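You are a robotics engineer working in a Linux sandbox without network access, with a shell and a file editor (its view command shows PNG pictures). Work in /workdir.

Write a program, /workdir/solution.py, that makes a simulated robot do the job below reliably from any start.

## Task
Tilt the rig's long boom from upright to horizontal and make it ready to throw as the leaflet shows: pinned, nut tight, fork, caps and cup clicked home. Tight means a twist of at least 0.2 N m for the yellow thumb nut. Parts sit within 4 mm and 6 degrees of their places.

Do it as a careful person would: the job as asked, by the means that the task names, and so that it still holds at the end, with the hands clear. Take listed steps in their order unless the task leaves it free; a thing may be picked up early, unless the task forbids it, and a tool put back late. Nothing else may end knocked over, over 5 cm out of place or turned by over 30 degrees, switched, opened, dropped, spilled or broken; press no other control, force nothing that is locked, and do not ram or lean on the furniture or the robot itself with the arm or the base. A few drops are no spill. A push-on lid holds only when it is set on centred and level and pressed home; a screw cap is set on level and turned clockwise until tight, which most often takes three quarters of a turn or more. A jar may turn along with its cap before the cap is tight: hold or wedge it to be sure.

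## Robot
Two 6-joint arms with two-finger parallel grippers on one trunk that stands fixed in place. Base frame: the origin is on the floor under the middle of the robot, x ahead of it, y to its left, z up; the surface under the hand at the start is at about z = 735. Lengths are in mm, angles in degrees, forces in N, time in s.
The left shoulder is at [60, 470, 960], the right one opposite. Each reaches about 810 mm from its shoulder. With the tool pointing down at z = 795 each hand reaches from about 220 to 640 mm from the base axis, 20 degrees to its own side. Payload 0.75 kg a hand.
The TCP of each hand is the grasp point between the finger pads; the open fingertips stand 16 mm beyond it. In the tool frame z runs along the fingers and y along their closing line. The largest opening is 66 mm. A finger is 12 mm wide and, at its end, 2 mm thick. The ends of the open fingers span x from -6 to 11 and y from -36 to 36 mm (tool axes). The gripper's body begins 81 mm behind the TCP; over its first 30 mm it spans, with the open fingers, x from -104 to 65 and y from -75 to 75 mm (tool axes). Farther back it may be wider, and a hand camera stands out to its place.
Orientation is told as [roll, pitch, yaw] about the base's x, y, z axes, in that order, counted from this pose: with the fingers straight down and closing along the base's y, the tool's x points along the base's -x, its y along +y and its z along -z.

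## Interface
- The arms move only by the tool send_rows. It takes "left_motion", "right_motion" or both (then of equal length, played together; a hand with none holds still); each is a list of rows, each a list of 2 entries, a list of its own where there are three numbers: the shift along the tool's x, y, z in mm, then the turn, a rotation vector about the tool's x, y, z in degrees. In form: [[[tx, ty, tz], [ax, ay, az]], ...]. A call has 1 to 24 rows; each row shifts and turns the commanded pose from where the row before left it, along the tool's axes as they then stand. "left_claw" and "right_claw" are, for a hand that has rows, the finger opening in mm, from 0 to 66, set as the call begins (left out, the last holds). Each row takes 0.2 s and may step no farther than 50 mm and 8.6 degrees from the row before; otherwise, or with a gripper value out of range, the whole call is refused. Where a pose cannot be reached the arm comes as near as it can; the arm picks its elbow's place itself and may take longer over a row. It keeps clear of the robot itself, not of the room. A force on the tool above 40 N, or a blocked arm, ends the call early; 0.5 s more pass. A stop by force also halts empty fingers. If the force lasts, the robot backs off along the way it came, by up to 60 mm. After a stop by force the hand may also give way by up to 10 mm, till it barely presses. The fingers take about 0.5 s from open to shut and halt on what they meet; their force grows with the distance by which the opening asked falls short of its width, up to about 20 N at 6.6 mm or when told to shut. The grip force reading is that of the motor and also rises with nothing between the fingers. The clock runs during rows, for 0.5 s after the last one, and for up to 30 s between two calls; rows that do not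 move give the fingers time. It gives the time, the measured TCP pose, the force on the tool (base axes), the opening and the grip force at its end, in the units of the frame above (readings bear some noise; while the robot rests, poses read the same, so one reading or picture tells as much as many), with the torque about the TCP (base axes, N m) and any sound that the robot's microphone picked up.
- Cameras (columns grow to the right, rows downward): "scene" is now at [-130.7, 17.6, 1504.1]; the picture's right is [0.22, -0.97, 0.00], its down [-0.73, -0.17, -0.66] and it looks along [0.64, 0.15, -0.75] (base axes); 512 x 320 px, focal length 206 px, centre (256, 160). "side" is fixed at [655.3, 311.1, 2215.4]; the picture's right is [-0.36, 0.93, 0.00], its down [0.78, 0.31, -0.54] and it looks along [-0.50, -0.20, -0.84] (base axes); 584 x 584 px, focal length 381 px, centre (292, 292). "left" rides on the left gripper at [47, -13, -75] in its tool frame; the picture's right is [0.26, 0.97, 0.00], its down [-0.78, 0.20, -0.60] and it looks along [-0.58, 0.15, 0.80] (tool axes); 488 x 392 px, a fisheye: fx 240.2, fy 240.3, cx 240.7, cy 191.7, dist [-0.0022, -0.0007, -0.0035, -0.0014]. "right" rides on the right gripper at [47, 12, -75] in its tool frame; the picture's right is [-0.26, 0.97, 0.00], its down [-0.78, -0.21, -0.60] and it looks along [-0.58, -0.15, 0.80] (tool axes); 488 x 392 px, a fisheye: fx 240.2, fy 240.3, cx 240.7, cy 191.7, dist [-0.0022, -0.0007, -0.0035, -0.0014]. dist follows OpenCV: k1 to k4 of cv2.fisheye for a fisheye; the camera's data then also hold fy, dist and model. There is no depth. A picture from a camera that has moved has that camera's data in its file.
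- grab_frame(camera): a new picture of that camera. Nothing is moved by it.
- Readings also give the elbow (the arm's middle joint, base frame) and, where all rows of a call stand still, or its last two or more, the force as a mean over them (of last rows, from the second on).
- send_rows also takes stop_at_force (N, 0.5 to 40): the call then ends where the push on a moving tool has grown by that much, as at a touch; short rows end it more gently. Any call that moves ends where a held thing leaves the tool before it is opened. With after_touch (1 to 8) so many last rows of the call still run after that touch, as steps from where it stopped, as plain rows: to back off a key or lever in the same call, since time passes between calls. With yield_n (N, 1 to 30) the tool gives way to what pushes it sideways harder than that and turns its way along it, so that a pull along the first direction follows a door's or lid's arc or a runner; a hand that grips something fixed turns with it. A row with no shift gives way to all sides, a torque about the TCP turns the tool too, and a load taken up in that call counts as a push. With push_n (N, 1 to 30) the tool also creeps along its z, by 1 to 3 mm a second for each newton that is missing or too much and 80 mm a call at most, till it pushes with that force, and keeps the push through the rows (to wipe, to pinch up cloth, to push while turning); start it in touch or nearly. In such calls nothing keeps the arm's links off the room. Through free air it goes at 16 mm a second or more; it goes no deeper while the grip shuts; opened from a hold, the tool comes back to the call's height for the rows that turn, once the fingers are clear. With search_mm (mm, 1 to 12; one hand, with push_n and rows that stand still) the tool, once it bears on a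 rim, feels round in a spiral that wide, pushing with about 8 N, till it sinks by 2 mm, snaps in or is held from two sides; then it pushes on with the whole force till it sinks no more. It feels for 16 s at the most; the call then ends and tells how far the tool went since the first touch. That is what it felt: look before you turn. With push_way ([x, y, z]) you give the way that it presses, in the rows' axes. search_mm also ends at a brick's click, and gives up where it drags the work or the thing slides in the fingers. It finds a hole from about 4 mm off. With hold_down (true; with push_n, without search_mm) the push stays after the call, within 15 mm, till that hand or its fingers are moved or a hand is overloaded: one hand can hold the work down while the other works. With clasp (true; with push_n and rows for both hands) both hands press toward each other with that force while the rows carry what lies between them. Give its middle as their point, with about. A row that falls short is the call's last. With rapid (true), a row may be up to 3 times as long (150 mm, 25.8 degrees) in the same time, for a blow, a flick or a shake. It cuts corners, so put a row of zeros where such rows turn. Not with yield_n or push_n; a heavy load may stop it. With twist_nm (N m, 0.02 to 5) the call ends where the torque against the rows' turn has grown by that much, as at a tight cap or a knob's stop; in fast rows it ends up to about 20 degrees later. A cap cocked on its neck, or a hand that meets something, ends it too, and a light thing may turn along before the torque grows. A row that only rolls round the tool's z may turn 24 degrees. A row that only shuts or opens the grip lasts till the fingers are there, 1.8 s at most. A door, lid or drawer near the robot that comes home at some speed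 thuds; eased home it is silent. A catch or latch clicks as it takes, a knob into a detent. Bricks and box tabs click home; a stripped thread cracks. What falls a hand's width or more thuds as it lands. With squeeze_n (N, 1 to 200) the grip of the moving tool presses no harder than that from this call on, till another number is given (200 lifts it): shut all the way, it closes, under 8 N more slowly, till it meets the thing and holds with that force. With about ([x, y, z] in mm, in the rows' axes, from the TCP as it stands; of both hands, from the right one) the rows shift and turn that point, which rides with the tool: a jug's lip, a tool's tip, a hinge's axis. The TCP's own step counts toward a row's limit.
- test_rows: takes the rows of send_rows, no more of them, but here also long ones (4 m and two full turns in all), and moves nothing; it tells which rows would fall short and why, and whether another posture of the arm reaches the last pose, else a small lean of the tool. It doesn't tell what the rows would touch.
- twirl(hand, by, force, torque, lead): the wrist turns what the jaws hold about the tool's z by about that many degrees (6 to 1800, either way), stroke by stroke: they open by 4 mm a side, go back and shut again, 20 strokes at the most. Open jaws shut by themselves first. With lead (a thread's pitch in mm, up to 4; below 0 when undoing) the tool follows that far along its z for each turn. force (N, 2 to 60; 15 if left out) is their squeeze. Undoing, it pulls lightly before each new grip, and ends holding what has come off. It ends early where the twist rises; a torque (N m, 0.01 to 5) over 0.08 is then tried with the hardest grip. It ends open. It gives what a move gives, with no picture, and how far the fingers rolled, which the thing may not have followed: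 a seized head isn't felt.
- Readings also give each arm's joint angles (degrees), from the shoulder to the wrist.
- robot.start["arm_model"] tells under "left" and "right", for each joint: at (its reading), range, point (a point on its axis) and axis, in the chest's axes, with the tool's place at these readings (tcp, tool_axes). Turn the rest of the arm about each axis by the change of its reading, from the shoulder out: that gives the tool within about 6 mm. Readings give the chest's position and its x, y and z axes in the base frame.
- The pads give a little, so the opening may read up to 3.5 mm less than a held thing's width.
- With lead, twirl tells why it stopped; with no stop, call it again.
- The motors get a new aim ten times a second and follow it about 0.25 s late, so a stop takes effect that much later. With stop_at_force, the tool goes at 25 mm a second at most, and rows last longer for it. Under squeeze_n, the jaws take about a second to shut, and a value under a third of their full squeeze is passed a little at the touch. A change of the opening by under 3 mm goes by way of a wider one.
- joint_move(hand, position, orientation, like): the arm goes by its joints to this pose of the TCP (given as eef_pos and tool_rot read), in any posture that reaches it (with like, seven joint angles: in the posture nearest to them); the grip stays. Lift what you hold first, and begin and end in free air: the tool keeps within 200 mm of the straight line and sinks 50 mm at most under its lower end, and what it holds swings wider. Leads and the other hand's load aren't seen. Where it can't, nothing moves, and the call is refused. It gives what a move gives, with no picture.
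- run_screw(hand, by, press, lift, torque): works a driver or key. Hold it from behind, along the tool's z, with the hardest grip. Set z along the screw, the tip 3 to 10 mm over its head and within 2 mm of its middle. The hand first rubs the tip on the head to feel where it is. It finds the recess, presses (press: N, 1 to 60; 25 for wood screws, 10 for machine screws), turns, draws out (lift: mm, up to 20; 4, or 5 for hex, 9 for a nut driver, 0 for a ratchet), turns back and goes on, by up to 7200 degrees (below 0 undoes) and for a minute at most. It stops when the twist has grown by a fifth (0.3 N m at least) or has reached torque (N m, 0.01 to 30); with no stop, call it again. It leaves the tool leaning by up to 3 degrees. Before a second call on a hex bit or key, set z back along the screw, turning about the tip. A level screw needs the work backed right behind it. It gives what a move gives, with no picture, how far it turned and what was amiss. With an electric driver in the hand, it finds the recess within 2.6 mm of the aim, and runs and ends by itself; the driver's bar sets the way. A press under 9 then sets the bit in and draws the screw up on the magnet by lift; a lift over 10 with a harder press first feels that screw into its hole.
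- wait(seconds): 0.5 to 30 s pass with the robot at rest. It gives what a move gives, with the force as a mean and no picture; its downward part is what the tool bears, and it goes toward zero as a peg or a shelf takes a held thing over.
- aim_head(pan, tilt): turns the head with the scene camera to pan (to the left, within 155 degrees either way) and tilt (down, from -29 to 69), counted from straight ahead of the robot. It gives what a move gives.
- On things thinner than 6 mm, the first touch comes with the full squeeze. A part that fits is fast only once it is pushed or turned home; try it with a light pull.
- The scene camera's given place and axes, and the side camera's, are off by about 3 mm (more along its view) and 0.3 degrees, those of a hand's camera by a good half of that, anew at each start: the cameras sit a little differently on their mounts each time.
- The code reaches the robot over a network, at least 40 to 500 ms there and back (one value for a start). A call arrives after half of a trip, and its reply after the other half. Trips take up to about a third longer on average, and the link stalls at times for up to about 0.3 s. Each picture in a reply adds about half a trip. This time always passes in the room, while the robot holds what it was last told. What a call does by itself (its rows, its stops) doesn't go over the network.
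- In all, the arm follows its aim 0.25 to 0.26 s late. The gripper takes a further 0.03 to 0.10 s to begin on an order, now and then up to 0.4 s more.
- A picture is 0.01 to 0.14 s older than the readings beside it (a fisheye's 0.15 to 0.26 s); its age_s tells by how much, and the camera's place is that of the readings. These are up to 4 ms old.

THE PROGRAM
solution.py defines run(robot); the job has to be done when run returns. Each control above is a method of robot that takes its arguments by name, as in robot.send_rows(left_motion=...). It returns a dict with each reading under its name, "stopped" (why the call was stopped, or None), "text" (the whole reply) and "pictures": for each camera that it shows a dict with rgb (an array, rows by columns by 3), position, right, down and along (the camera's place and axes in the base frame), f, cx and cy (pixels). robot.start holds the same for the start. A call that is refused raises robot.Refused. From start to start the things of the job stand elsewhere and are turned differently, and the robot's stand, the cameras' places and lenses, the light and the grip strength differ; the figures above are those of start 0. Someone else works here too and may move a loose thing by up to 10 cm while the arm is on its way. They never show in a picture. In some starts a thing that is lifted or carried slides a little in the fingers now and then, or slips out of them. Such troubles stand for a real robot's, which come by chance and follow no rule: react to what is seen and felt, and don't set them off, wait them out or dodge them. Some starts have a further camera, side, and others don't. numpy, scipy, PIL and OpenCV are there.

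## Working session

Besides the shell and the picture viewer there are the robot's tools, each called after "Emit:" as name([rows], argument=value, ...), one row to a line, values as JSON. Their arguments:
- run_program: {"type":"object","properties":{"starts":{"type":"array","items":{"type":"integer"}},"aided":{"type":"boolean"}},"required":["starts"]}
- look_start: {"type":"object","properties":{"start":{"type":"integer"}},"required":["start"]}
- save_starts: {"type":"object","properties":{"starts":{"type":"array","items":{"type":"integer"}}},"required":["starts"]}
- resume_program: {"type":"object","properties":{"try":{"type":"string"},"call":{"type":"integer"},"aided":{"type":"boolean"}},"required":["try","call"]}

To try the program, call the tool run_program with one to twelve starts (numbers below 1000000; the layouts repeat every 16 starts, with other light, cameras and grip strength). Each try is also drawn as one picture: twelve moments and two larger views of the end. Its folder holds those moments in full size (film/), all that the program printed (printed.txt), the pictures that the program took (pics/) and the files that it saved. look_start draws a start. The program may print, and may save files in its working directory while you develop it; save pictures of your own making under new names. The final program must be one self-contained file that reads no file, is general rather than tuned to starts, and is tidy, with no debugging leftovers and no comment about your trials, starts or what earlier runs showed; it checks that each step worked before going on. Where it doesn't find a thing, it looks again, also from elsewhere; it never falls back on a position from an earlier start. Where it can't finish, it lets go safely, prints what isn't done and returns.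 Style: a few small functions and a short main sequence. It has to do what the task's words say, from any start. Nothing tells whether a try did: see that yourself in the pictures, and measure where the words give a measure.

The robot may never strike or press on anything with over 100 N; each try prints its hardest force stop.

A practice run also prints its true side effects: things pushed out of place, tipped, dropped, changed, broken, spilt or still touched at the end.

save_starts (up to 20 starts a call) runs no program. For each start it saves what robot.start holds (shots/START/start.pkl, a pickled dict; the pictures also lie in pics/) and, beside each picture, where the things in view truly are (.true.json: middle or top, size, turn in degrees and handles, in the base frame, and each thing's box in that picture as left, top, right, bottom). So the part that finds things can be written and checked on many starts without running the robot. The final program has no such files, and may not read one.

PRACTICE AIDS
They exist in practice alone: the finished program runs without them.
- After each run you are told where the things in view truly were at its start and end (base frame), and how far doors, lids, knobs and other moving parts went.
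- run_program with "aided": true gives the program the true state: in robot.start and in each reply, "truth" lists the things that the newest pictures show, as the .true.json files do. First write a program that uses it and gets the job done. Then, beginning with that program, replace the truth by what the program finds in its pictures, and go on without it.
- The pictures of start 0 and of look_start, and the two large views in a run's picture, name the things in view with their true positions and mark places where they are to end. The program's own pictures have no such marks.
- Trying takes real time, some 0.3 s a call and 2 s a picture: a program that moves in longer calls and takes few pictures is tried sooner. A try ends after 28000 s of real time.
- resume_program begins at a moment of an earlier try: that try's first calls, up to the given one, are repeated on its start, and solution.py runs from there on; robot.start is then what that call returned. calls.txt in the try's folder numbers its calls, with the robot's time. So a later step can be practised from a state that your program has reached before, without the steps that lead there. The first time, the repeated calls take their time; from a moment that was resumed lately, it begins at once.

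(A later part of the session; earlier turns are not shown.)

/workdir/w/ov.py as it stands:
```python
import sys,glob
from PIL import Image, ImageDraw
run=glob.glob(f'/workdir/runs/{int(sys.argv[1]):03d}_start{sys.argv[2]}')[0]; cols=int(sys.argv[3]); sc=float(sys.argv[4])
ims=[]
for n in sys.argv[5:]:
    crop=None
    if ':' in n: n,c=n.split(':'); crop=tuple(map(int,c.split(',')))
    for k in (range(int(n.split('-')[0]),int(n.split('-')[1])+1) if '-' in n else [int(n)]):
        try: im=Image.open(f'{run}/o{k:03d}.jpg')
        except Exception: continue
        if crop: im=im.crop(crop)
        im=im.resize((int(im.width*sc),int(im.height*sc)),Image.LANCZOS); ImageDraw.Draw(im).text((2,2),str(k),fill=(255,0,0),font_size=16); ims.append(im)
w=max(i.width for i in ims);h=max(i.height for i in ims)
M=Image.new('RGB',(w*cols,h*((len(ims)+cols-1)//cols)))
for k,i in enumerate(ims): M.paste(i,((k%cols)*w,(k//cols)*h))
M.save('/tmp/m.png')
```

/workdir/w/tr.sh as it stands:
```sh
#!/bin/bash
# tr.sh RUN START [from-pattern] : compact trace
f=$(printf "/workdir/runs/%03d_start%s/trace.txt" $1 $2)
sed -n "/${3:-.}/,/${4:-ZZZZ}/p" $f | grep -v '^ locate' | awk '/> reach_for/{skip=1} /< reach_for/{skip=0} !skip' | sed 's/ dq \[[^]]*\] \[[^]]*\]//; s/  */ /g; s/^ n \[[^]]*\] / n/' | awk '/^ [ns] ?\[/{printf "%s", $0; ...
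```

```bash
cd /workdir; for s in 93 109 98; do echo "== $s"; W=700 w/tr.sh 33 $s 'mount nut' '== end' | grep -v '^ mv\|relax' ; done | cut -c1-600
```

```text
== 93
##### mount nut
pick nut left [ 9. 0. 17. -0. -150. -0.] [-24. 54. 70. -33. 63. -75.]
< reach_for None 13s
 anchor [ 0. -0.4 -1.3] 
look left 2.3s [-28. 36. 68. -29. 81. -83.] 
 feel 64 [ 0.6 -0.1 -1.1 -0.4 -0.5 -0.3] 16/353 17/346 
look left 2.3s [-28. 36. 70. -30. 79. -81.] 
 feel 65 [ 0.7 -0.1 -1.2 -0.3 -0.4 -0.2] 15/379 16/373 
 glide 7.5 [ 0. -0.5 -15.7] rot [ 0.1 -0.1 0.2]
 n[ -0.1 -0.6 -12.3] 3 n[ 0.3 0. -8.5] 1 n[-0.1 0.3 -6.4] 1 n[-0.1 -0. -5.2] 2 n[-0.3 -0. -4. ] 3 n[-0.3 0. -2.5] 6
 glide -> True
 glide 0.8 [ 0. -0. -2.5] rot [-0.1 -0.1 0.6]
 n[-0. -0. -2.4] 12
 glide -> False
< lead_in False 12s
 anchor [ 0.8 -0.4 2.5] 
look left 2.7s [-27. 36. 69. -30. 80. -82.] 
 feel 66 [ 0.6 -0.1 -0.7 -0.2 0. -0.2] 16/429 16/428 
look left 2.4s [-28. 36. 70. -29. 79. -81.] 
 feel 67 [ 0.5 -0.1 -0.7 -0.2 -0.3 -0.1] 15/445 16/441 
 glide 7.5 [ 0.1 0.6 -14.4] rot [-0. 0.2 -0.4]
 n[ 0.8 0.2 -11.1] 3 n[-0.2 -0.4 -9.5] 3 n[ 0.4 -0.7 -7.2] 4 n[ 0.3 -0.5 -7. ] 3 n[ 0.3 -0.4 -6.9] 4 n[ 0. -0.3 -5.2] 2 n[-0.3 -0.2 -3.5] 3 n[-0.7 -0.1 -2.5] 3 n[-0.7 -0.1 -2.4] 5
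 glide -> True
 glide 0.8 [ 0. -0. -2.4] rot [-0.2 0.2 -0.2]
 n[-0.1 -0. -2.4] 6 n[-0.2 -0. -2.4] 6 n[-0.3 -0.1 -2.3] 7
 glide -> False
< lead_in False 21s
 anchor [ 0.1 -0.1 0.4] 
look left 2.4s [-28. 36. 69. -29. 80. -82.] 
 feel 68 [ 0.8 -0.2 -1.2 -0.5 0.4 -0.4] 17/385 18/378 
look left 2.2s [-28. 36. 70. -29. 79. -81.] 
 feel 69 [ 0.6 -0. -0.9 -0.9 0.2 -0.5] 16/384 17/377 
 glide 7.5 [ 0.8 0.1 -15.8] rot [ 0.5 0.2 -0.1]
 n[ 0.2 0.3 -11.3] 3 n[ 0.4 -0.4 -9.1] 3 n[ 0.3 -0. -7.4] 3 n[-0.3 0.2 -5.7] 3 n[-0.5 0.3 -4.9] 4 n[-0.1 0.8 -2.5] 6
 glide -> True
 glide 0.8 [ 0. -0. -2.5] rot [0.3 0. 0.1]
 n[-0. -0. -2.4] 7
 glide -> False
< lead_in False 12s
 anchor [0.2 0. 0.4] 
look left 2.4s [-28. 36. 69. -29. 80. -82.] 
 feel 70 [ 0.8 -0.2 -1.1 -0.5 0.4 -0.3] 18/371 17/370 
look left 2.4s [-28. 36. 70. -29. 79. -82.] 
 feel 71 [ 0.6 -0.1 -0.8 -0.8 0.4 -0.4] 15/374 16/365 
 glide 7.5 [ 2.3 -0.4 -14.9] rot [ 0.6 -0. 0.1]
 n[ -1.4 -0.1 -11.8] -1 n[ 0.6 -0.7 -8.7] 1 n[ 0.2 -0.7 -7.8] -0 n[-0. -0.6 -7.8] 1 n[-0.3 0.6 -7.3] 1 n[-0.8 0.8 -7.5] 4 n[-1.8 1.2 -7.6] 10
 glide -> False
< lead_in False 12s
 anchor [ 0.5 -0.5 0.9] 
look left 4.3s [-28. 36. 68. -29. 81. -82.] 
 feel 72 [ 0.6 -0.2 -0.9 -0.4 -0. -0.3] 17/381 17/374 
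look left 3.1s [-28. 36. 70. -29. 79. -82.] 
 feel 73 [ 0.7 -0.2 -1. -0.3 0.3 -0.2] 16/364 17/357 
 glide 7.5 [ -1.1 0.2 -14.4] rot [ 0.1 -0.4 0.1]
 n[ 0.3 -0.4 -9.6] 2 n[-0.3 -0.2 -9.1] 4 n[-0.2 -0.1 -7.9] 3 n[-0.3 -0. -7.7] 2 n[-0.8 0.3 -5.2] 1 n[-1.1 0.2 -4.3] 2 n[-1.5 0.4 -2.7] 4 n[-1.4 0.3 -2.5] 5
 glide -> True
 glide 0.8 [ 0. -0. -2.5] rot [-0.1 -0.5 0.4]
 n[-0.1 -0.1 -2.4] 6 n[-0.1 -0.1 -2.5] 6 n[-0.1 -0.1 -2.5] 6 n[-0.1 -0.1 -2.5] 7
 glide -> False
< lead_in False 20s
 anchor [0.2 0.1 0.3] 
look left 2.4s [-27. 35. 70. -29. 79. -82.] 
 feel 74 [ 0.6 -0.2 -0.9 -0.3 -0.4 -0.2] 17/398 18/390 
look left 2.9s [-28. 36. 70. -30. 79. -81.] 
 feel 75 [ 0.6 -0.1 -0.9 -0.3 0. -0.2] 15/378 16/377 
 glide 7.5 [ 2.5 0.6 -15.1] rot [ 0.1 -0.4 0.1]
 n[ 1.7 -0.8 -9.1] 1 n[ -1.2 1.1 -10. ] -1 n[ 0. 0.4 -10.2] -2 n[ 1.1 -0.2 -7.4] 3 n[ 0.7 -0.1 -7.2] 3 n[ 0.6 -0. -7.2] 4 n[ 0.5 0.1 -7.2] 3 n[ 0.6 0.1 -7. ] 2 n[ 0.4 0.2 -6.2] 3 n[ 0.6 0. -5.3] 4 n[ 0.7 0.8 -2.5] 4
 glide -> True
 glide 0.8 [ 0. -0. -2.5] rot [ 0.1 -0.6 -0.1]
 n[-0.1 -0. -2.5] 5 n[-0.1 -0. -2.4] 5 n[-0.2 -0. -2.4] 8
 glide -> False
< lead_in False 25s
 anchor [ 0.1 -0. 0.4] 
look left 2.4s [-28. 36. 68. -30. 80. -82.] 
 feel 76 [ 0.7 -0.2 -0.8 -0.2 0.2 -0.2] 17/426 18/423 
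look left 2.4s [-28. 36. 69. -29. 80. -82.] 
 feel 77 [ 0.6 -0.2 -0.7 -0.2 -0. -0.1] 16/393 16/389 
 glide 7.5 [ 0.3 -0.2 -15. ] rot [ 0.4 0.2 -0.5]
 n[ 0.1 0. -11.1] 3 n[ 0.3 -0.1 -9. ] 4 n[ 0.2 -0.3 -7.7] 4 n[-0.1 -0.4 -7.4] 4 n[-0.4 -0.7 -5.6] 3 n[-0.2 -0.7 -3.5] 2 n[-1.1 -0.7 -2.8] 3 n[-1.1 -0.7 -2.7] 6
 glide -> True
 glide 0.8 [ 0. -0. -2.7] rot [ 0.3 0.3 -0.3]
 n[-0. -0.1 -2.6] 6 n[-0.1 -0.1 -2.5] 7 n[-0.2 -0.1 -2.5] 7 n[-0.3 -0.2 -2.4] 8
 glide -> False
< lead_in False 21s
 anchor [ 0.6 -0.3 0.8] 
look left 2.4s [-28. 36. 68. -29. 81. -82.] 
 feel 78 [ 0.5 -0.2 -0.7 -0.3 -0. -0.2] 16/365 17/363 
look left 2.6s [-28. 36. 70. -29. 79. -82.] 
 feel 79 [ 0.6 -0.2 -0.8 -0.3 0.3 -0.2] 15/346 16/341 
 glide 7.5 [ -1.2 1.1 -16.6] rot [-0.2 -0.4 0.1]
 n[ -0.3 0.6 -14.2] 2 n[ -0. -0. -10.2] 2 n[ 0.9 -0.5 -8. ] 4 n[-1.3 0.8 -9.5] 0 n[ -1.1 -0.4 -10.1] -0 n[-1.3 -0.2 -8.6] 0 n[-1.4 -0.1 -8.6] 1 n[-0.1 0.2 -7.7] 3 n[-0.2 0.7 -6.8] 3 n[-0.1 1. -5.4] 2 n[-0.2 1. -5.3] 2 n[-0.7 1.3 -2.6] 2 n[-0.7 1.3 -2.6] 1 n[-0.6 1.3 -2.5] 2 n[-0.6 1.3 -2.5] 3
 HEARD left ['heard: pop'] None 24.4
 n[-0.4 -0.2 -0.9] -7 heard: pop
 glide -> True
 glide 0.8 [ 0. -0. -0.9] rot [-0.7 -0.9 0.6]
 glide -> True
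< lead_in True 28s
look left 80 2.9s [-25. 34. 68. -29. 83. -81.] 
 refit nut [ 0.3 0.9 -0.5 -1.3 0.1 -0. ] 0.00 1.00 -0
 TROUBLE the nut is not on the rig
!!! Mishap: the nut is not on the rig.
== end False t 1006 call 728 tilt 1.0
== 109
##### mount nut
pick nut left [ 9. 0. 17. -0. -150. -0.] [-24. 52. 73. -34. 59. -77.]
< reach_for None 15s
 anchor [-1. 0.5 -2.1] 
look left 2.8s [-28. 36. 68. -29. 81. -83.] 
 feel 79 [ 1. -0.2 -1.1 -0.6 0. -0.1] 15/154 16/153 
look left 2.5s [-28. 36. 70. -29. 79. -82.] 
 feel 80 [ 1.2 -0.2 -1.2 -0.4 0.7 -0.1] 13/159 14/157 
 glide 7.5 [ 0.2 -1. -13. ] rot [ 0.3 -0.6 0.2]
 n[ -0.5 -0.8 -10.1] 3 n[ 0.8 0.4 -8.3] 3 n[ 0.8 0.5 -7.9] 3 n[ 0.3 -0.1 -6.6] 3 n[-0. 0.1 -4.7] 2 n[ 0.1 0.2 -3.9] 3 n[-0.1 0.1 -2.9] 6
 glide -> True
 glide 0.8 [ 0. -0.1 -2.9] rot [ 0. -0.9 0.4]
 n[-0.1 -0. -2.9] 8
 glide -> False
< lead_in False 17s
 anchor [ 0.9 -0.2 1.2] 
look left 2.8s [-28. 35. 69. -29. 79. -83.] 
 feel 81 [ 1. -0.1 -0.8 -0.5 -0. -0.2] 15/103 16/102 
look left 2.9s [-28. 36. 71. -29. 78. -81.] 
 feel 82 [ 1.1 -0.2 -0.9 -0.5 -0. -0.1] 15/102 15/102 
 glide 7.5 [ 0.7 -0.5 -15.1] rot [-0.2 -0.1 -0.1]
 n[ 0.3 -0.3 -11.2] 3 n[ 0.2 -0.3 -8.4] 2 n[ 0. -0.3 -7.3] 2 n[-0.3 -0.9 -5. ] 1 n[-0.6 -0.4 -4.1] 1 n[-0.7 -0.3 -3.7] 1 n[-0.6 -0.2 -2.9] 3
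 glide -> True
 glide 0.8 [ 0. -0.1 -2.9] rot [ 0.3 -0.1 0.5]
 n[-0.1 0. -2.8] 4 n[-0.1 -0.1 -2.8] 7 n[-0.1 -0. -2.7] 9
 glide -> False
< lead_in False 27s
 anchor [0.1 0. 0.5] 
look left 3.5s [-28. 35. 69. -29. 80. -82.] 
 feel 83 [ 1. -0.2 -0.6 -0. -0.4 0.1] 12/-154 12/-154 
look left 3.1s [-28. 36. 69. -29. 79. -82.] 
 feel 84 [ 0.9 -0.2 -0.4 0.3 -0.7 0.3] 13/62 13/56 
 glide 7.5 [ 0.5 0.5 -15. ] rot [-0.2 0.4 -0.1]
 n[ 0.4 1. -11.6] 2 n[ 0.4 -0.7 -8.2] 2 n[ 0.2 -0.6 -7.9] 3 n[-0.3 0.1 -7.1] 3 n[-0.2 0.3 -6.2] 3 n[ 0.1 0.5 -3.6] 2 n[-0.6 1. -2.3] 2 n[-0.6 1. -2.1] 4 n[-0.5 0.9 -2. ] 6
 glide -> True
 glide 0.8 [ 0. -0. -2.] rot [-0.6 -0.4 -0.4]
 n[-0.1 0.1 -2. ] 6 n[-0.1 0.1 -2. ] 7
 glide -> False
< lead_in False 28s
 anchor [-0.2 -0.3 1.6] 
look left 2.8s [-28. 36. 69. -30. 80. -82.] 
 feel 85 [ 1.2 -0.2 -0.6 -0.4 0.7 -0. ] 14/108 14/106 
look left 2.6s [-28. 36. 70. -28. 79. -82.] 
 feel 86 [ 0.8 -0.2 -0.2 0.2 -1.1 0.2] 14/214 14/212 
look left 2.7s [-27. 37. 69. -30. 80. -82.] 
 feel 87 [ 0.8 -0.2 -0.2 0.2 -0.9 0.2] 13/101 13/100 
 glide 7.5 [ 0.9 -2.2 -12.4] rot [ 0.1 -0.2 0.2]
 n[ -2.1 -0.2 -14. ] -0 n[ 0.8 0.1 -10.7] 2 n[ 0.6 -0.2 -8.9] 1 n[-0.1 0.2 -8.7] 2 n[-0.3 0.2 -7.9] 2 n[-0.2 -0.3 -5.8] 2 n[ 0.1 0.1 -5.5] 1 n[ 0. 0.1 -5.5] 2 n[ 0. 0.1 -5.5] 5 n[-0. 0.1 -5.4] 6 n[-0.1 0.1 -5.4] 7 n[-0.2 -0.1 -5. ] 7
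 glide -> False
< lead_in False 27s
 anchor [ 0.8 -0.3 1.6] 
look left 3.2s [-27. 37. 66. -30. 83. -82.] 
 feel 88 [ 0.1 -0.2 1.3 -0.1 -0.2 -0. ] 16/152 16/162 
look left 2.6s [-28. 36. 69. -29. 80. -82.] 
 feel 89 [ 0. -0.2 1.4 -0.1 -0.1 0. ] 15/137 15/149 
 glide 7.5 [ -1.5 0.2 -15.3] rot [-0. -0.1 0.1]
 n[ -0.2 0.1 -12.8] 2 n[ 0.6 -0.6 -8.7] 4 n[ 0.5 0.4 -8.3] 4 n[ 0.5 0.5 -8.2] 3 n[ 0.4 0.7 -8.2] 3 n[ 0.4 0.6 -8.1] 3 n[ 0.3 0.5 -8.2] 4 n[-0. -0.2 -8. ] 2 n[-0.2 -0.3 -7.8] 2 n[-0.6 -0.3 -5.7] 3 n[-0.7 -0.3 -5.1] 5 n[-1.2 0.2 -2.5] 4 n[-1.2 0.2 -2.5] 7
 glide -> True
 glide 0.8 [ 0. -0. -2.5] rot [-0.6 -0.5 0.3]
 n[ 0. -0. -2.5] 6 n[ 0. -0. -2.5] 7 n[-0.1 -0. -2.5] 7 n[-0.1 -0. -2.5] 8
 glide -> False
< lead_in False 43s
 anchor [ 0.2 -0.1 0.4] 
look left 2.9s [-28. 35. 69. -29. 80. -83.] 
 feel 90 [ 0.2 -0.2 1.2 -0.3 0.4 -0. ] 14/106 14/111 
look left 2.8s [-28. 36. 69. -28. 79. -83.] 
 feel 91 [ 0. -0.3 1.2 -0.1 -0.5 0. ] 13/61 13/77 
 glide 7.5 [ 1.9 1.1 -15.6] rot [-0.1 1. 0. ]
 n[ 0.5 -0.4 -12.6] 3 n[ 0.2 -0.6 -8.7] 1 n[ 0.2 -0.3 -8.5] 2 n[-0.2 0.3 -7.8] 3 n[ 0.5 0.3 -5. ] 2 n[ 0.5 0.7 -3. ] 3 n[ 0.5 0.7 -3. ] 3 n[ 0.4 0.7 -2.9] 6
 glide -> True
 glide 0.8 [ 0. -0. -2.9] rot [-0. 0.7 -0.1]
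 n[-0.1 -0.1 -2.9] 5 n[-0.2 -0. -2.9] 6 n[-0.1 -0. -2.8] 8
 glide -> False
< lead_in False 23s
 anchor [0.1 0. 0.3] 
look left 2.6s [-28. 36. 68. -28. 81. -83.] 
 feel 92 [-0.1 -0.2 1.5 -0.1 -0.1 0.1] 15/136 15/141 
look left 2.7s [-28. 36. 69. -29. 79. -82.] 
 feel 93 [-0.1 -0.2 1.5 0.1 -0.3 0.1] 12/-64 12/-56 
 glide 7.5 [ 0.2 -1.5 -15. ] rot [-0.3 0. -0.2]
 n[ -0.1 -0.7 -11.9] 3 n[ -0. 0.3 -10.7] 2 n[ 0.1 0.2 -8.1] 5 n[ 0.1 0.2 -8.1] 6 n[-0. 0.2 -8.1] 7 n[-0.2 0.3 -8.2] 7
 glide -> False
< lead_in False 13s
 anchor [ 1.1 -0.4 2.2] 
look left 2.7s [-28. 35. 69. -29. 80. -82.] 
 feel 94 [ 0. -0.2 1.3 -0. -0. 0. ] 15/163 15/173 
look left 2.6s [-28. 36. 69. -29. 80. -83.] 
 feel 95 [-0. -0.2 1.3 -0. -0.3 0. ] 11/-165 11/-154 
 glide 7.5 [ -0.8 0.8 -17. ] rot [0.2 0.3 0. ]
 n[ -0.3 0.5 -14.4] 3 n[ 0.1 0.2 -10.9] 4 n[ 0.1 -0.6 -8.3] 5 n[ 0. -0.5 -8.4] 6 n[-0.8 0.4 -6.5] 3 n[-0.8 0.6 -5.3] 3 n[-1.1 1. -2.9] 4 n[-1.1 1. -2.9] 4 n[-1.1 0.9 -2.9] 5
 glide -> True
 glide 0.8 [ 0. -0. -2.9] rot [-0.6 -0.4 0.3]
 HEARD left ['heard: pop'] None 24.1
 n[ 0.6 -5.7 1.9] -1 heard: pop
 glide -> True
< lead_in True 24s
look left 96 2.3s [-25. 34. 68. -28. 84. -81.] 
 refit nut [-0.1 -0.6 0.4 1.1 -0.1 -0. ] 0.00 1.00 -0
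 TROUBLE the nut is not on the rig
!!! Mishap: the nut is not on the rig.
== end False t 1162 call 792 tilt 0.9
== 98
##### mount nut
 anchor [-0.3 0.2 3.2] 
 anchor [ 0. 0.1 -0.1] 
look left 71 3.1s [-45. 34. 77. 1. 74. -2.] nut* 0.82:1 bal 0.63:1
pick nut left [ 7. 0. 19. -0. -165. -0.] [-47. 49. 74. -8. 69. -34.]
< reach_for None 19s
 anchor [-0.4 0.1 -2.9] 
look left 3.1s [ -25. 39. 59. -11. 73. -124.] 
 feel 74 [ 0.2 0.1 -0.3 -0. -1.4 -0. ] 24/943 26/937 
look left 5.2s [ -25. 38. 61. -12. 70. -122.] 
 feel 75 [ 0.1 0. -0.1 0.1 -1.5 0. ] 24/881 25/877 
 glide 7.5 [ 1.4 -0.2 -16.3] rot [-0. 0.1 -0.1]
 n[ 0.1 0. -13.6] 3 n[ 0.5 -0.2 -9.3] 2 n[ 0.6 -0.2 -7.6] 2 n[ 0.3 -0.2 -5.6] 2 n[ 0.5 -0. -2.9] 0
 glide -> True
 glide 0.8 [-0. -0.1 -2.9] rot [0.1 0.2 0.1]
 n[-0.6 0.1 -1.3] 4 n[-0.6 0.1 -1.2] 7
 glide -> True
< lead_in True 17s
look left 76 2.9s [ -24. 36. 60. -12. 74. -122.] 
 refit nut [-0.2 -0.5 0.5 0.2 0.4 0. ] 0.78 1.00 20
== end True t 1133 call 632 tilt 1.0
##### mount nut
 anchor [-0.9 0.6 -2.8] 
look left 80 2.7s [-44. 38. 73. 3. 70. -51.] bal 0.63:1
 anchor [-0. -0.3 0.1] 
look left 81 2.8s [-44. 42. 67. -0. 80. -4.] bal 0.63:1
 anchor [ 0.4 -0.6 -1.4] 
look left 82 2.5s [ -5. 45. 65. -25. 64. 123.] bal 0.63:1
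 anchor [-0.8 0.3 -1.2] 
look left 83 2.5s [-14. 40. 67. -5. 54. 105.] bal 0.63:1
 anchor [-0.8 1.1 -2.7] 
look left 84 2.6s [-61. 43. 58. 17. 74. 15.] bal 0.63:1
 anchor [-2.1 1.5 -1. ] 
look left 85 2.6s [-16. 10. 118. 2. 51. 70.] bal 0.63:1
 anchor [ 1.1 -3.3 -3.2] 
look left 86 3.5s [-55. 35. 71. 18. 37. -10.] bal 0.63:1
 anchor [0.1 0.4 0.4] 
look left 87 3.4s [-42. 31. 73. -1. 34. -18.] bal 0.63:1
 anchor [-0.4 -1.2 -0.3] 
look left 88 4.4s [-60. 44. 43. 7. 81. -34.] bal* 0.63:1
 anchor [-0.2 -0.1 -1.6] 
look left 89 2.5s [-18. 45. 51. -2. 63. 11.] bal 0.63:1
 anchor [-0.2 0.1 -3.3] 
look left 90 2.8s [-50. 43. 50. 9. 63. -7.] bal 0.63:1
 anchor [-1.5 -0.1 0.1] 
 anchor [0.5 4.1 0.2] 
look right 91 3.6s [15. 43. 55. -4. 68. 34.] bal 0.63:1
 TROUBLE the nut is not to be seen
!!! Mishap: the nut is not to be seen.
== end False t 1303 call 722 tilt 0.9
##### mount nut
 anchor [-0.5 -1.6 -3.2] 
look right 92 3.2s [58. 44. 63. -6. 42. 19.] bal 0.63:1
 anchor [-0.4 0.7 -0. ] 
 anchor [ 0.5 -0.9 0.5] 
look left 93 4.7s [-17. 19. 110. -35. 25. 38.] bal 0.63:1
 anchor [-1.2 -1.4 -0.5] 
look left 94 2.7s [-40. 28. 90. 2. 56. -12.] bal 0.63:1
 anchor [ 0.1 -0.1 0.7] 
look left 95 2.7s [-36. 41. 52. -6. 72. -71.] bal 0.63:1
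 anchor [-0.2 1. -0.2] 
 anchor [-0.3 -0.2 0.2] 
look right 96 2.6s [41. 44. 59. 5. 88. 5.] bal* 0.63:1
 anchor [ 0.5 -1.1 -0.1] 
 anchor [-0.1 -2.7 -1.6] 
look left 97 2.8s [-14. 53. 51. -13. 60. 24.] bal 0.63:1
 anchor [-1.9 0.6 1. ] 
look left 98 2.6s [-16. 17. 110. 2. 60. 35.] bal 0.63:1
 anchor [2.3 0.6 0.7] 
look left 99 3.5s [-33. 52. 39. 11. 63. -6.] bal 0.63:1
 anchor [-0.1 -0.2 -0.2] 
 anchor [0.3 0.1 0.1] 
look right 100 2.4s [ 8. 44. 64. 35. 55. -61.] bal 0.63:1
 anchor [-1.6 -0.3 -0.8] 
look right 101 5.8s [ 40. 29. 70. -3. 85. -45.] bal* 0.66:1
 anchor [1. 1.7 0.4] 
look right 102 2.1s [ 61. 42. 55. 4. 68. -37.] bal 0.66:1
 anchor [ 0.1 -0.5 0.3] 
look right 103 3.4s [ 45. 15. 107. -3. 59. -3.] bal* 0.89:1
 TROUBLE the nut is not to be seen
!!! Mishap: the nut is not to be seen.
== end False t 1418 call 782 tilt 1.1
##### mount nut
 anchor [0.2 0.4 0.1] 
look right 104 2.2s [52. 51. 50. 10. 60. 15.] bal 0.89:1
 anchor [-0.1 0. 0.4] 
look right 105 2.3s [58. 46. 51. -6. 47. 9.] bal 0.89:1
 anchor [-2.5 0.7 1. ] 
 anchor [ 0.3 -0.2 0.1] 
look left 106 2.6s [-18. 21. 99. -2. 54. 78.] bal 0.89:1
 anchor [-0.2 -1.1 -1.7] 
look left 107 2.7s [-19. 41. 58. -0. 68. 68.] bal 0.89:1
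 anchor [-0.3 0.7 -3.3] 
look left 108 3.3s [-60. 38. 70. 0. 67. 1.] bal 0.89:1
 anchor [1. 1.1 0.2] 
look left 109 2.4s [-40. 46. 39. -1. 89. 58.] bal 0.89:1
 anchor [-0.1 0.5 -0.1] 
 anchor [0.4 0.7 0.8] 
look right 110 2.6s [29. 46. 50. 9. 55. -1.] bal 0.89:1
 anchor [-2.5 -1.3 -3.2] 
look right 111 3.3s [ 24. 35. 76. 1. 74. -60.] bal 0.89:1
 anchor [-0.9 -0. 0.1] 
 anchor [ 1.1 -0.6 -0.1] 
look left 112 2.7s [ -3. 38. 75. -21. 67. 106.] bal 0.89:1
 anchor [-0.8 -0.1 -1.9] 
 anchor [0. 0.2 0. ] 
look right 113 2.8s [43. 41. 61. 7. 90. 35.] bal* 0.89:1
 anchor [-0.3 -0. 0.1] 
 anchor [-0.2 -1.7 0.1] 
look left 114 2.9s [-34. 10. 113. 11. 69. 43.] bal 0.89:1
 anchor [ 1.6 -0.9 -0.7] 
look left 115 2.6s [-28. 53. 39. 13. 66. -11.] bal 0.89:1
 TROUBLE the nut is not to be seen
!!! Mishap: the nut is not to be seen.
== end False t 1535 call 841 tilt 1.0
##### mount nut
 anchor [-0.5 0.4 -2.1] 
look left 116 2.8s [-28. 35. 77. 7. 74. 29.] bal 0.89:1
 anchor [ 0.5 -0.5 0. ] 
look left 117 3.5s [-46. 37. 69. 3. 72. -5.] bal 0.89:1
 anchor [ 2.2 -0.4 -2. ] 
look left 118 2.9s [ -6. 48. 55. -22. 65. 63.] bal 0.89:1
 anchor [-0.6 0.7 -1. ] 
look left 119 3.0s [-49. 41. 66. 2. 68. 56.] bal 0.89:1
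 anchor [ 0.8 -0.3 -0.1] 
look left 120 2.6s [-40. 11. 113. 3. 58. 28.] bal 0.89:1
 anchor [ 0.5 0. -0.1] 
look left 121 2.8s [ -9. 46. 60. -30. 73. 93.] bal 0.89:1
 anchor [ 0.5 -0.3 -1.2] 
look left 122 2.4s [-21. 46. 52. -34. 64. 47.] bal 0.89:1
 anchor [-0.5 0.3 1.2] 
look left 123 2.5s [-46. 38. 55. -14. 66. 4.] bal 0.89:1
 anchor [-0.9 1.2 -0.6] 
 anchor [ 0.1 0.2 -0. ] 
look right 124 2.6s [ 18. 54. 42. -1. 87. -82.] bal 0.89:1
 anchor [ 0.5 0.1 -0.2] 
look right 125 2.6s [ 17. 56. 40. 16. 72. -69.] bal 0.89:1
 anchor [-0.3 -0. -0.1] 
 anchor [ 0.9 -1.8 0.2] 
look left 126 2.5s [-12. 7. 117. 11. 50. 35.] bal 0.89:1
 anchor [-0.4 -0.5 -0.2] 
 anchor [1.2 0.6 0.6] 
look right 127 2.3s [ 29. 22. 89. 2. 70. -18.] bal* 0.79:1
 TROUBLE the nut is not to be seen
!!! Mishap: the nut is not to be seen.
== end False t 1637 call 895 tilt 1.1
##### mount nut
 anchor [-2. -0. 0.2] 
 anchor [-1.2 -1.8 0.2] 
look left 128 2.7s [-38. 28. 96. 2. 50. -6.] bal 0.79:1
 anchor [ 0.4 2.1 -0. ] 
look left 129 2.4s [-14. 28. 97. -13. 36. 6.] bal 0.79:1
 anchor [ 0.6 -0.7 0.2] 
look left 130 3.4s [-51. 45. 58. 3. 77. -56.] bal 0.79:1
 anchor [0.3 0.2 0.4] 
look left 131 2.3s [-43. 44. 47. 1. 64. -4.] bal 0.79:1
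 anchor [-0.1 0.1 0.1] 
look left 132 2.2s [-25. 17. 102. -9. 43. -45.] bal 0.79:1
 anchor [0.6 0.1 0.2] 
look left 133 2.3s [ -59. 52. 52. 28. 54. -115.] bal 0.79:1
 anchor [ 0.8 -0.6 1.9] 
look left 134 2.4s [-55. 53. 44. 9. 69. -4.] bal* 0.79:1
 anchor [-0.2 0.3 -0.8] 
look left 135 3.3s [-17. 35. 73. -8. 62. 46.] bal 0.79:1
 anchor [-0.4 2.1 -0.5] 
 anchor [0.9 2.2 3.1] 
look right 136 2.9s [ 22. 30. 77. 1. 73. -42.] bal* 0.64:1
 anchor [-0. 0.9 -0. ] 
look right 137 2.2s [28. 38. 59. 5. 52. -6.] bal 0.64:1
 anchor [-0.2 -0.1 -1. ] 
look right 138 2.4s [57. 34. 78. -0. 60. 57.] bal* 0.46:0
 anchor [-1.5 -1. -1.4] 
 anchor [ 0.5 -1.8 -1.1] 
look left 139 2.6s [-28. 15. 109. -4. 61. 11.] bal 0.46:0
 TROUBLE the nut is not to be seen
!!! Mishap: the nut is not to be seen.
== end False t 1742 call 952 tilt 1.1
##### mount nut
 anchor [-1.6 -2.5 0.1] 
look left 140 2.3s [-33. 28. 83. 5. 74. 18.] bal 0.46:0
 anchor [ 0.3 -1. 0.3] 
look left 141 2.5s [-56. 30. 80. 12. 52. -11.] bal* 0.32:2
 anchor [-1.7 0.7 -2.8] 
look left 142 2.4s [-18. 34. 82. 10. 36. 12.] bal 0.32:2
 anchor [-1.7 -0.9 0.3] 
look left 143 2.4s [-37. 13. 109. -4. 50. 7.] bal 0.32:2
 anchor [ 0. -1.6 0.5] 
look left 144 2.3s [-43. 29. 77. -2. 43. -6.] bal 0.32:2
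 anchor [-0.7 0.3 0.3] 
look left 145 2.3s [-24. 40. 56. 4. 85. 48.] bal 0.32:2
 anchor [-1. -0.7 0. ] 
look left 146 2.3s [-54. 35. 64. 2. 72. -43.] bal* 0.47:1
 anchor [ 0.4 0.1 -0.8] 
 anchor [2.9 1.4 0.1] 
look right 147 3.5s [ 19. 47. 63. 16. 46. -83.] bal 0.47:1
 anchor [ 0.5 -0.2 -0.4] 
look right 148 3.1s [ 20. 49. 53. 1. 81. -55.] bal 0.47:1
 anchor [-1.4 0.1 -0.4] 
 anchor [-0.5 -2.1 -0.2] 
look left 149 2.6s [-31. 7. 124. 2. 48. 9.] bal 0.47:1
 anchor [1. 2.2 0.2] 
look left 150 4.1s [-12. 53. 49. -22. 64. 57.] bal 0.47:1
 anchor [-1.9 -1.5 2.6] 
look left 151 4.8s [-41. 30. 82. 1. 44. 76.] bal* 0.37:0
 TROUBLE the nut is not to be seen
!!! Mishap: the nut is not to be seen.
== end False t 1840 call 1006 tilt 1.0
##### mount nut
 anchor [-1.6 0.7 -2. ] 
look left 152 3.4s [-20. 26. 92. -8. 55. 94.] bal 0.37:0
 anchor [ 0.5 -0.8 0.6] 
look left 153 3.0s [-25. 30. 82. -1. 64. 52.] bal 0.37:0
 anchor [-1.8 -1.7 -0.3] 
look left 154 2.4s [-53. 32. 67. 3. 79. -29.] bal* 0.45:1
 anchor [-1.9 -0.7 -1.1] 
look left 155 3.8s [-58. 37. 79. 36. 34. -27.] bal* 0.45:1
 anchor [0.4 0.2 0.1] 
look left 156 3.1s [-40. 41. 49. 9. 81. -65.] bal 0.45:1
 anchor [ 0.1 -0.1 0.1] 
look left 157 5.4s [-40. 27. 83. 3. 56. 0.] bal 0.45:1
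 anchor [0.4 0.1 0.3] 
look left 158 3.7s [ -8. 49. 49. -34. 80. -5.] bal 0.45:1
 anchor [-0.2 0.2 -0.2] 
 anchor [0.1 0.2 0.1] 
look right 159 2.8s [ 22. 43. 59. 8. 73. -51.] bal* 0.36:1
 anchor [-0.2 -0. 0.1] 
look right 160 5.1s [ 27. 19. 88. 0. 78. -26.] bal* 0.41:1
 anchor [-3.8 0.1 1. ] 
 anchor [ 1. -0.5 -0.6] 
look left 161 3.0s [-12. 1. 123. 9. 32. 59.] bal 0.41:1
 anchor [ 0.7 -1.4 1.4] 
look left 162 2.1s [-44. 31. 58. 5. 99. -0.] bal 0.41:1
 anchor [ 0.1 1.4 -0.7] 
look left 163 2.4s [-13. 41. 70. -18. 60. 70.] bal 0.41:1
 TROUBLE the nut is not to be seen
!!! Mishap: the nut is not to be seen.
== end False t 1937 call 1061 tilt 1.1
##### mount nut
 anchor [-0.2 -1.1 -0.1] 
look left 164 2.1s [-24. 19. 103. -21. 37. 12.] bal 0.41:1
 anchor [-0.2 -0. 0.1] 
look left 165 2.1s [-41. 14. 104. 1. 59. 15.] bal 0.41:1
 anchor [ 2.2 0.4 -0.4] 
look left 166 2.1s [-38. 34. 64. 2. 72. 15.] bal 0.41:1
 anchor [ 0.1 -1.4 -0. ] 
look left 167 3.5s [-47. 38. 61. 10. 72. -68.] bal 0.41:1
 anchor [-0.4 0.2 0.1] 
look left 168 3.2s [-25. 31. 64. -6. 59. -67.] bal 0.41:1
 anchor [-1.3 -0.4 -0.1] 
look left 169 2.3s [-58. 24. 89. 14. 49. -71.] bal 0.41:1
 anchor [0.2 0. 0.1] 
look left 170 2.3s [-40. 49. 40. -1. 77. 40.] bal 0.41:1
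 anchor [-1.6 0.6 -2.7] 
look left 171 2.3s [-19. 52. 46. 8. 90. 104.] bal 0.41:1
 anchor [ 0.2 0.8 -0.3] 
 anchor [ 0.1 0.6 -0.8] 
look right 172 2.8s [ 39. 32. 78. -6. 77. -43.] bal* 0.59:1
 anchor [-2.5 -1.3 -2. ] 
look right 173 2.3s [33. 32. 83. -3. 79. -3.] bal* 0.84:1
 anchor [3.6 1.6 2.2] 
look right 174 2.3s [28. 40. 50. -1. 64. 2.] bal 0.84:1
 anchor [-0.5 -1.6 -0.1] 
 anchor [ 0.5 0. -1.6] 
look left 175 2.2s [-7. 29. 85. -8. 43. 16.] bal 0.84:1
 TROUBLE the nut is not to be seen
!!! Mishap: the nut is not to be seen.
== end False t 2034 call 1116 tilt 1.1
##### mount nut
 anchor [-1.6 -1.9 0.7] 
look left 176 2.5s [-27. 27. 96. -2. 50. 43.] bal 0.84:1
 anchor [-0.4 -2.2 -0.5] 
look left 177 2.3s [-47. 35. 72. -2. 65. 27.] bal 0.84:1
 anchor [ 0.2 0.9 -0.6] 
look left 178 2.2s [-40. 40. 69. 2. 78. -19.] bal 0.84:1
 anchor [ 0.2 0.3 -0.2] 
look left 179 2.6s [-19. 51. 45. 2. 88. 46.] bal 0.84:1
 anchor [-2.1 1.3 -3.8] 
look left 180 2.4s [-42. 44. 50. -4. 59. 4.] bal 0.84:1
 anchor [-1.3 0.1 -3.3] 
look left 181 2.5s [-17. 51. 54. -5. 66. 82.] bal 0.84:1
 anchor [-0.3 0.3 0. ] 
look left 182 2.2s [-56. 49. 40. 1. 96. -59.] bal* 0.84:1
 anchor [ 0.1 2.4 -0.7] 
look left 183 2.3s [-25. -0. 129. 5. 41. 18.] bal 0.84:1
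 anchor [0.4 2.9 1.4] 
 anchor [ 1.1 0.7 -1.9] 
look right 184 2.4s [ 12. 50. 56. 18. 64. -106.] bal 0.84:1
 anchor [-0.2 0. -0.1] 
look right 185 2.1s [ 26. 14. 103. 3. 62. -25.] bal 0.84:1
 anchor [ 0.8 1.6 -0.9] 
look right 186 2.4s [46. 41. 73. 0. 44. 67.] bal 0.84:1
 anchor [ 3.7 0.9 -0.4] 
look right 187 3.3s [26. 47. 44. 3. 67. 13.] bal 0.84:1
 TROUBLE the nut is not to be seen
!!! Mishap: the nut is not to be seen.
== end False t 2128 call 1167 tilt 1.0
```

```bash
cd /workdir; W=500 w/tr.sh 33 98 '##### tighten' '== end' | cut -c1-330; for s in 86 92 95 96 97 99 100 101 105; do echo "== $s"; W=900 w/tr.sh 33 $s 'mount nut' '== end' | grep '^pick\|feel\|^ n\|lead_in\|refit nut' | sed 's/^ n.*\(\( n\[[^]]*\] -*[0-9]*\)\{3\}\)$/ ..\1/' ; done | cut -c1-200
```

```text
##### tighten
 mv [ 3.9 -18.4 -14.8] miss [ 1.4 -2.3 4. ] F [-15.2, 8.3, -2.8] o 42.3
 anchor [ 0.8 -0.4 0.2] 
look left 77 3.3s [ -30. 51. 35. 2. 94. -150.] 
 mv [ 0.7 -1.5 -7.2] miss [ 0.6 0.9 -1. ] F [17.8, -9.2, 2.2] o 42.3
 mv [ 0.6 0.7 -10. ] miss [0.8 0.3 0.3] F [3.2, -2.3, 3.2] o 42.3
 glide 0 [ 0.8 0.2 -6.7] rot [ 0.1 -0.1 -0.1]
 n[ 0.9 -0.2 -0.3] -0
 glide -> True
 relax [-0.1 -0.2 0.3] [-10.9, 6.3, -5.2] o 24.7
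 wring 0.04 lag 0.4 j6 -144 o 24.7 [-12.5, 7.7, -1.8]
 glide 1.5 [-0. -0. -1.9] rot [0. 0. 0.]
 glide -> True
 relax [ 1.7 -1.1 5.2] [7.6, -4.3, 1.6] o 24.7
 HEARD left ['heard: thud'] 40.7 40.6
 mv [-0.1 0.6 25. ] miss [-0. 0.7 3. ] F [-15.8, 8.5, -3.6] o 40.6
 anchor [ 0.1 -0.1 0.1] 
 mv [-0.9 3.6 -1.2] miss [ 1.4 1.5 12.6] F [10.4, -5.7, 3.2] o 41.8
 anchor [-0.4 0.1 0.3] 
look left 78 4.3s [ -30. 52. 35. 1. 94. -150.] 
 mv [1.6 1.4 0.6] miss [-1.2 0.6 -6.3] F [12.9, -8.0, 0.7] o 41.8
 mv [ -1.1 0.5 -15.3] miss [-1. 1.1 2.3] F [0.3, -0.3, 2.0] o 41.8
 glide 0 [-1. 1. -4.7] rot [ 0.2 -0.2 0.1]
 n[-0.9 0.8 -4.2] 3 n[ 0.5 -0.3 -0.1] 2
 glide -> True
 relax [-0.1 -0.2 0.3] [-10.2, 5.6, -7.3] o 7.2
 mv [ 0.5 0.7 45. ] miss [0.2 0.9 4.4] F [-11.5, 6.9, -1.0] o 37.2
 TROUBLE the nut is not between the fingers
look left 79 5.0s [ -30. 54. 25. 1. 101. -150.] 
 refit nut [-0.6 -0.4 0.1 0.7 -0.3 -0. ] 0.00 1.00 -0
 TROUBLE the nut is not on the rig
!!! Mishap: the nut is not on the rig.
== end False t 1203 call 668 tilt 0.9
== 86
pick nut left [ 7. 0. 19. -0. -165. -0.] [-32. 42. 89. -8. 62. -21.]
 feel 82 [ 0.7 -0.1 -0.8 -0.9 -1.7 -0.2] 22/1008 22/1012 
 feel 83 [ 0.4 0.1 -0.1 -1.4 -1.5 -0.4] 21/1027 21/1025 
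 .. n[ 1. -0.4 -5.8] 3 n[ 0.8 -0.1 -3.4] 2 n[ 0.1 0.1 -1.2] 3
< lead_in True 16s
 refit nut [ 0. 0.1 -0.1 0. 0.1 -0. ] 0.73 1.00 17
== 92
pick nut left [ 7. 0. 19. -0. -165. -0.] [-24. 49. 74. -8. 68. -30.]
 feel 71 [-0.3 0. -0.1 -0.2 -0.6 -0. ] 26/879 28/885 
 feel 72 [-0.6 0.2 -0. -0.7 -2.3 -0.2] 25/883 27/880 
 feel 73 [-0.4 0.1 -0. -0.2 -1.6 -0.1] 23/883 25/886 
 .. n[-0.4 0.2 -7.4] 3 n[ 0.7 -0.4 -5.6] 3 n[ 0.1 -0. -2.6] 1
 n[-0.3 0.4 -1.6] 3 n[-0.2 0.5 -0.5] 7
< lead_in True 12s
 refit nut [ 0.2 -0.5 0.4 0.8 0.1 0. ] 0.69 1.00 16
== 95
pick nut left [ 4. 0. 18. 0. 180. 0.] [-45. 35. 103. 1. 46. -55.]
 feel 70 [-0.6 0.2 0.4 0.2 -2.1 0. ] 21/1367 22/1371 
 feel 71 [-0.8 0.4 0.8 -0.5 -2.2 0. ] 21/1390 22/1399 
 .. n[-0.6 -0.5 -1.8] 3 n[-0.6 -0.5 -1.4] 2 n[-0.5 -0.6 -1. ] 3
< lead_in True 15s
 refit nut [ 0.6 -0.1 -0. -0.2 -0.8 0. ] 1.06 1.00 33
== 96
pick nut left [ 7. 0. 19. -0. -165. -0.] [-45. 40. 93. 14. 38. 123.]
 feel 71 [ 0.2 0. 0.2 -0. -1. -0. ] 24/866 24/870 
 feel 72 [ 0.2 0. 0.1 -0. -0.9 -0. ] 25/887 25/889 
 .. n[ 0.5 0.4 -4.5] 3 n[ 0.7 -0. -3.1] 4 n[ 0.3 -0.3 -1.1] 2
< lead_in True 11s
 refit nut [-0. 0.1 0.2 0.1 0.3 0. ] 0.83 1.00 22
== 97
pick nut left [ 7. 0. 19. -0. -165. -0.] [-31. 29. 115. -11. 51. -24.]
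 feel 65 [ 0.4 0.2 0.7 -0.2 -0.2 -0.1] 25/1145 25/1151 
 feel 66 [ 0.3 0.2 0.8 -0.1 -0.5 -0.1] 23/1146 25/1147 
 .. n[ 0.1 -0.7 -3.1] 3 n[ 0.5 -0.5 -1.2] 3 n[ 0.1 -0.2 0.3] 3
< lead_in True 20s
 refit nut [-0. 0.1 0.3 0.1 0.1 0. ] 0.88 1.00 24
== 99
pick nut left [ 1. 0. 21. 0. 165. 0.] [-23. 56. 59. -12. 74. 139.]
 feel 83 [-1.1 0.3 1.8 0.3 0. -0. ] 12/1097 13/1116 
 feel 84 [-1.1 0.3 1.9 0.4 0.1 -0. ] 12/1090 13/1112 
 .. n[ 0.3 0.1 -5.5] 3 n[ 0.1 0.2 -5.4] 5 n[-0.8 0.3 -4.9] 12
< lead_in False 15s
 feel 85 [-1.4 0.4 2.5 0.1 -0.4 0.1] 13/1100 15/1114 
 feel 86 [-1. 0.3 1.8 0.4 0.1 -0.1] 11/1086 13/1106 
 .. n[-1. -0.4 -3.4] 2 n[-1. -0.5 -3.3] 2 n[-1.5 -0.5 -2.3] 3
 .. n[-0.1 0.2 -1.9] 4 n[ 0.1 0.2 -1.4] 2 n[-0.3 0.3 -0.3] 3
< lead_in True 52s
 refit nut [ 0.6 -0.3 0.4 0.8 -0. -0. ] 0.81 1.00 20
== 100
pick nut left [ 4. 0. 18. 0. 180. 0.] [-45. 35. 101. -4. 42. 103.]
 feel 68 [-0.5 0.4 0.9 -1.4 -1.8 0. ] 21/1472 21/1478 
 feel 69 [-0.5 0.3 0.9 -1.2 -1.5 0. ] 20/1509 21/1516 
 .. n[ 0.2 -0. -6.2] 2 n[ 0.2 -0.1 -5.8] 2 n[-0.2 -0.5 -2.9] 2
 n[-0.7 -0.2 -0.3] 3
< lead_in True 13s
 refit nut [ 0.3 -0. 0.2 -0.5 -0.7 0. ] 1.01 1.00 31
== 101
pick nut left [ 11. 0. 14. -0. -135. -0.] [ -6. 58. 69. -47. 73. -62.]
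 feel 73 [ 0.5 -0.1 0.4 -0. 2.5 -0. ] 24/1269 25/1272 
 feel 74 [ 0.5 -0. 0.4 -0.2 2.5 -0.2] 24/1242 25/1246 
 feel 75 [ 0.4 -0. 0.5 -0. 2.5 -0. ] 24/1254 24/1256 
 .. n[ 0.2 -1. -2.3] 2 n[-0.5 -1. -3.9] 0 n[-0.2 -0.3 -2.2] 0
 n[ 0. 0. -1.4] 2 n[-0.1 -0.2 -1.1] 4
< lead_in True 37s
 refit nut [ 0.4 0.4 0. -0. -0.9 0. ] 0.99 1.00 31
== 105
pick nut left [ 7. 0. 19. -0. -165. -0.] [-30. 25. 126. -6. 45. -17.]
 feel 76 [ 0.3 -0. -0.5 -0.5 -0.7 -0.1] 24/946 25/946 
 feel 77 [ 0.2 -0. -0.4 -0.4 -0.7 -0.1] 24/957 24/962 
 .. n[-0.1 0.2 -4.3] 2 n[-0.3 0.4 -4. ] 3 n[-0.1 0.5 -2.2] 3
 n[ 0.2 -0.2 -0.9] 10
< lead_in True 20s
 refit nut [-0.3 -0.3 0.3 -0. -0.2 -0. ] 0.71 1.00 17
```

```bash
cd /workdir/w; python ov.py 33 98 3 0.55 74-79
```

```text
(no output)
```

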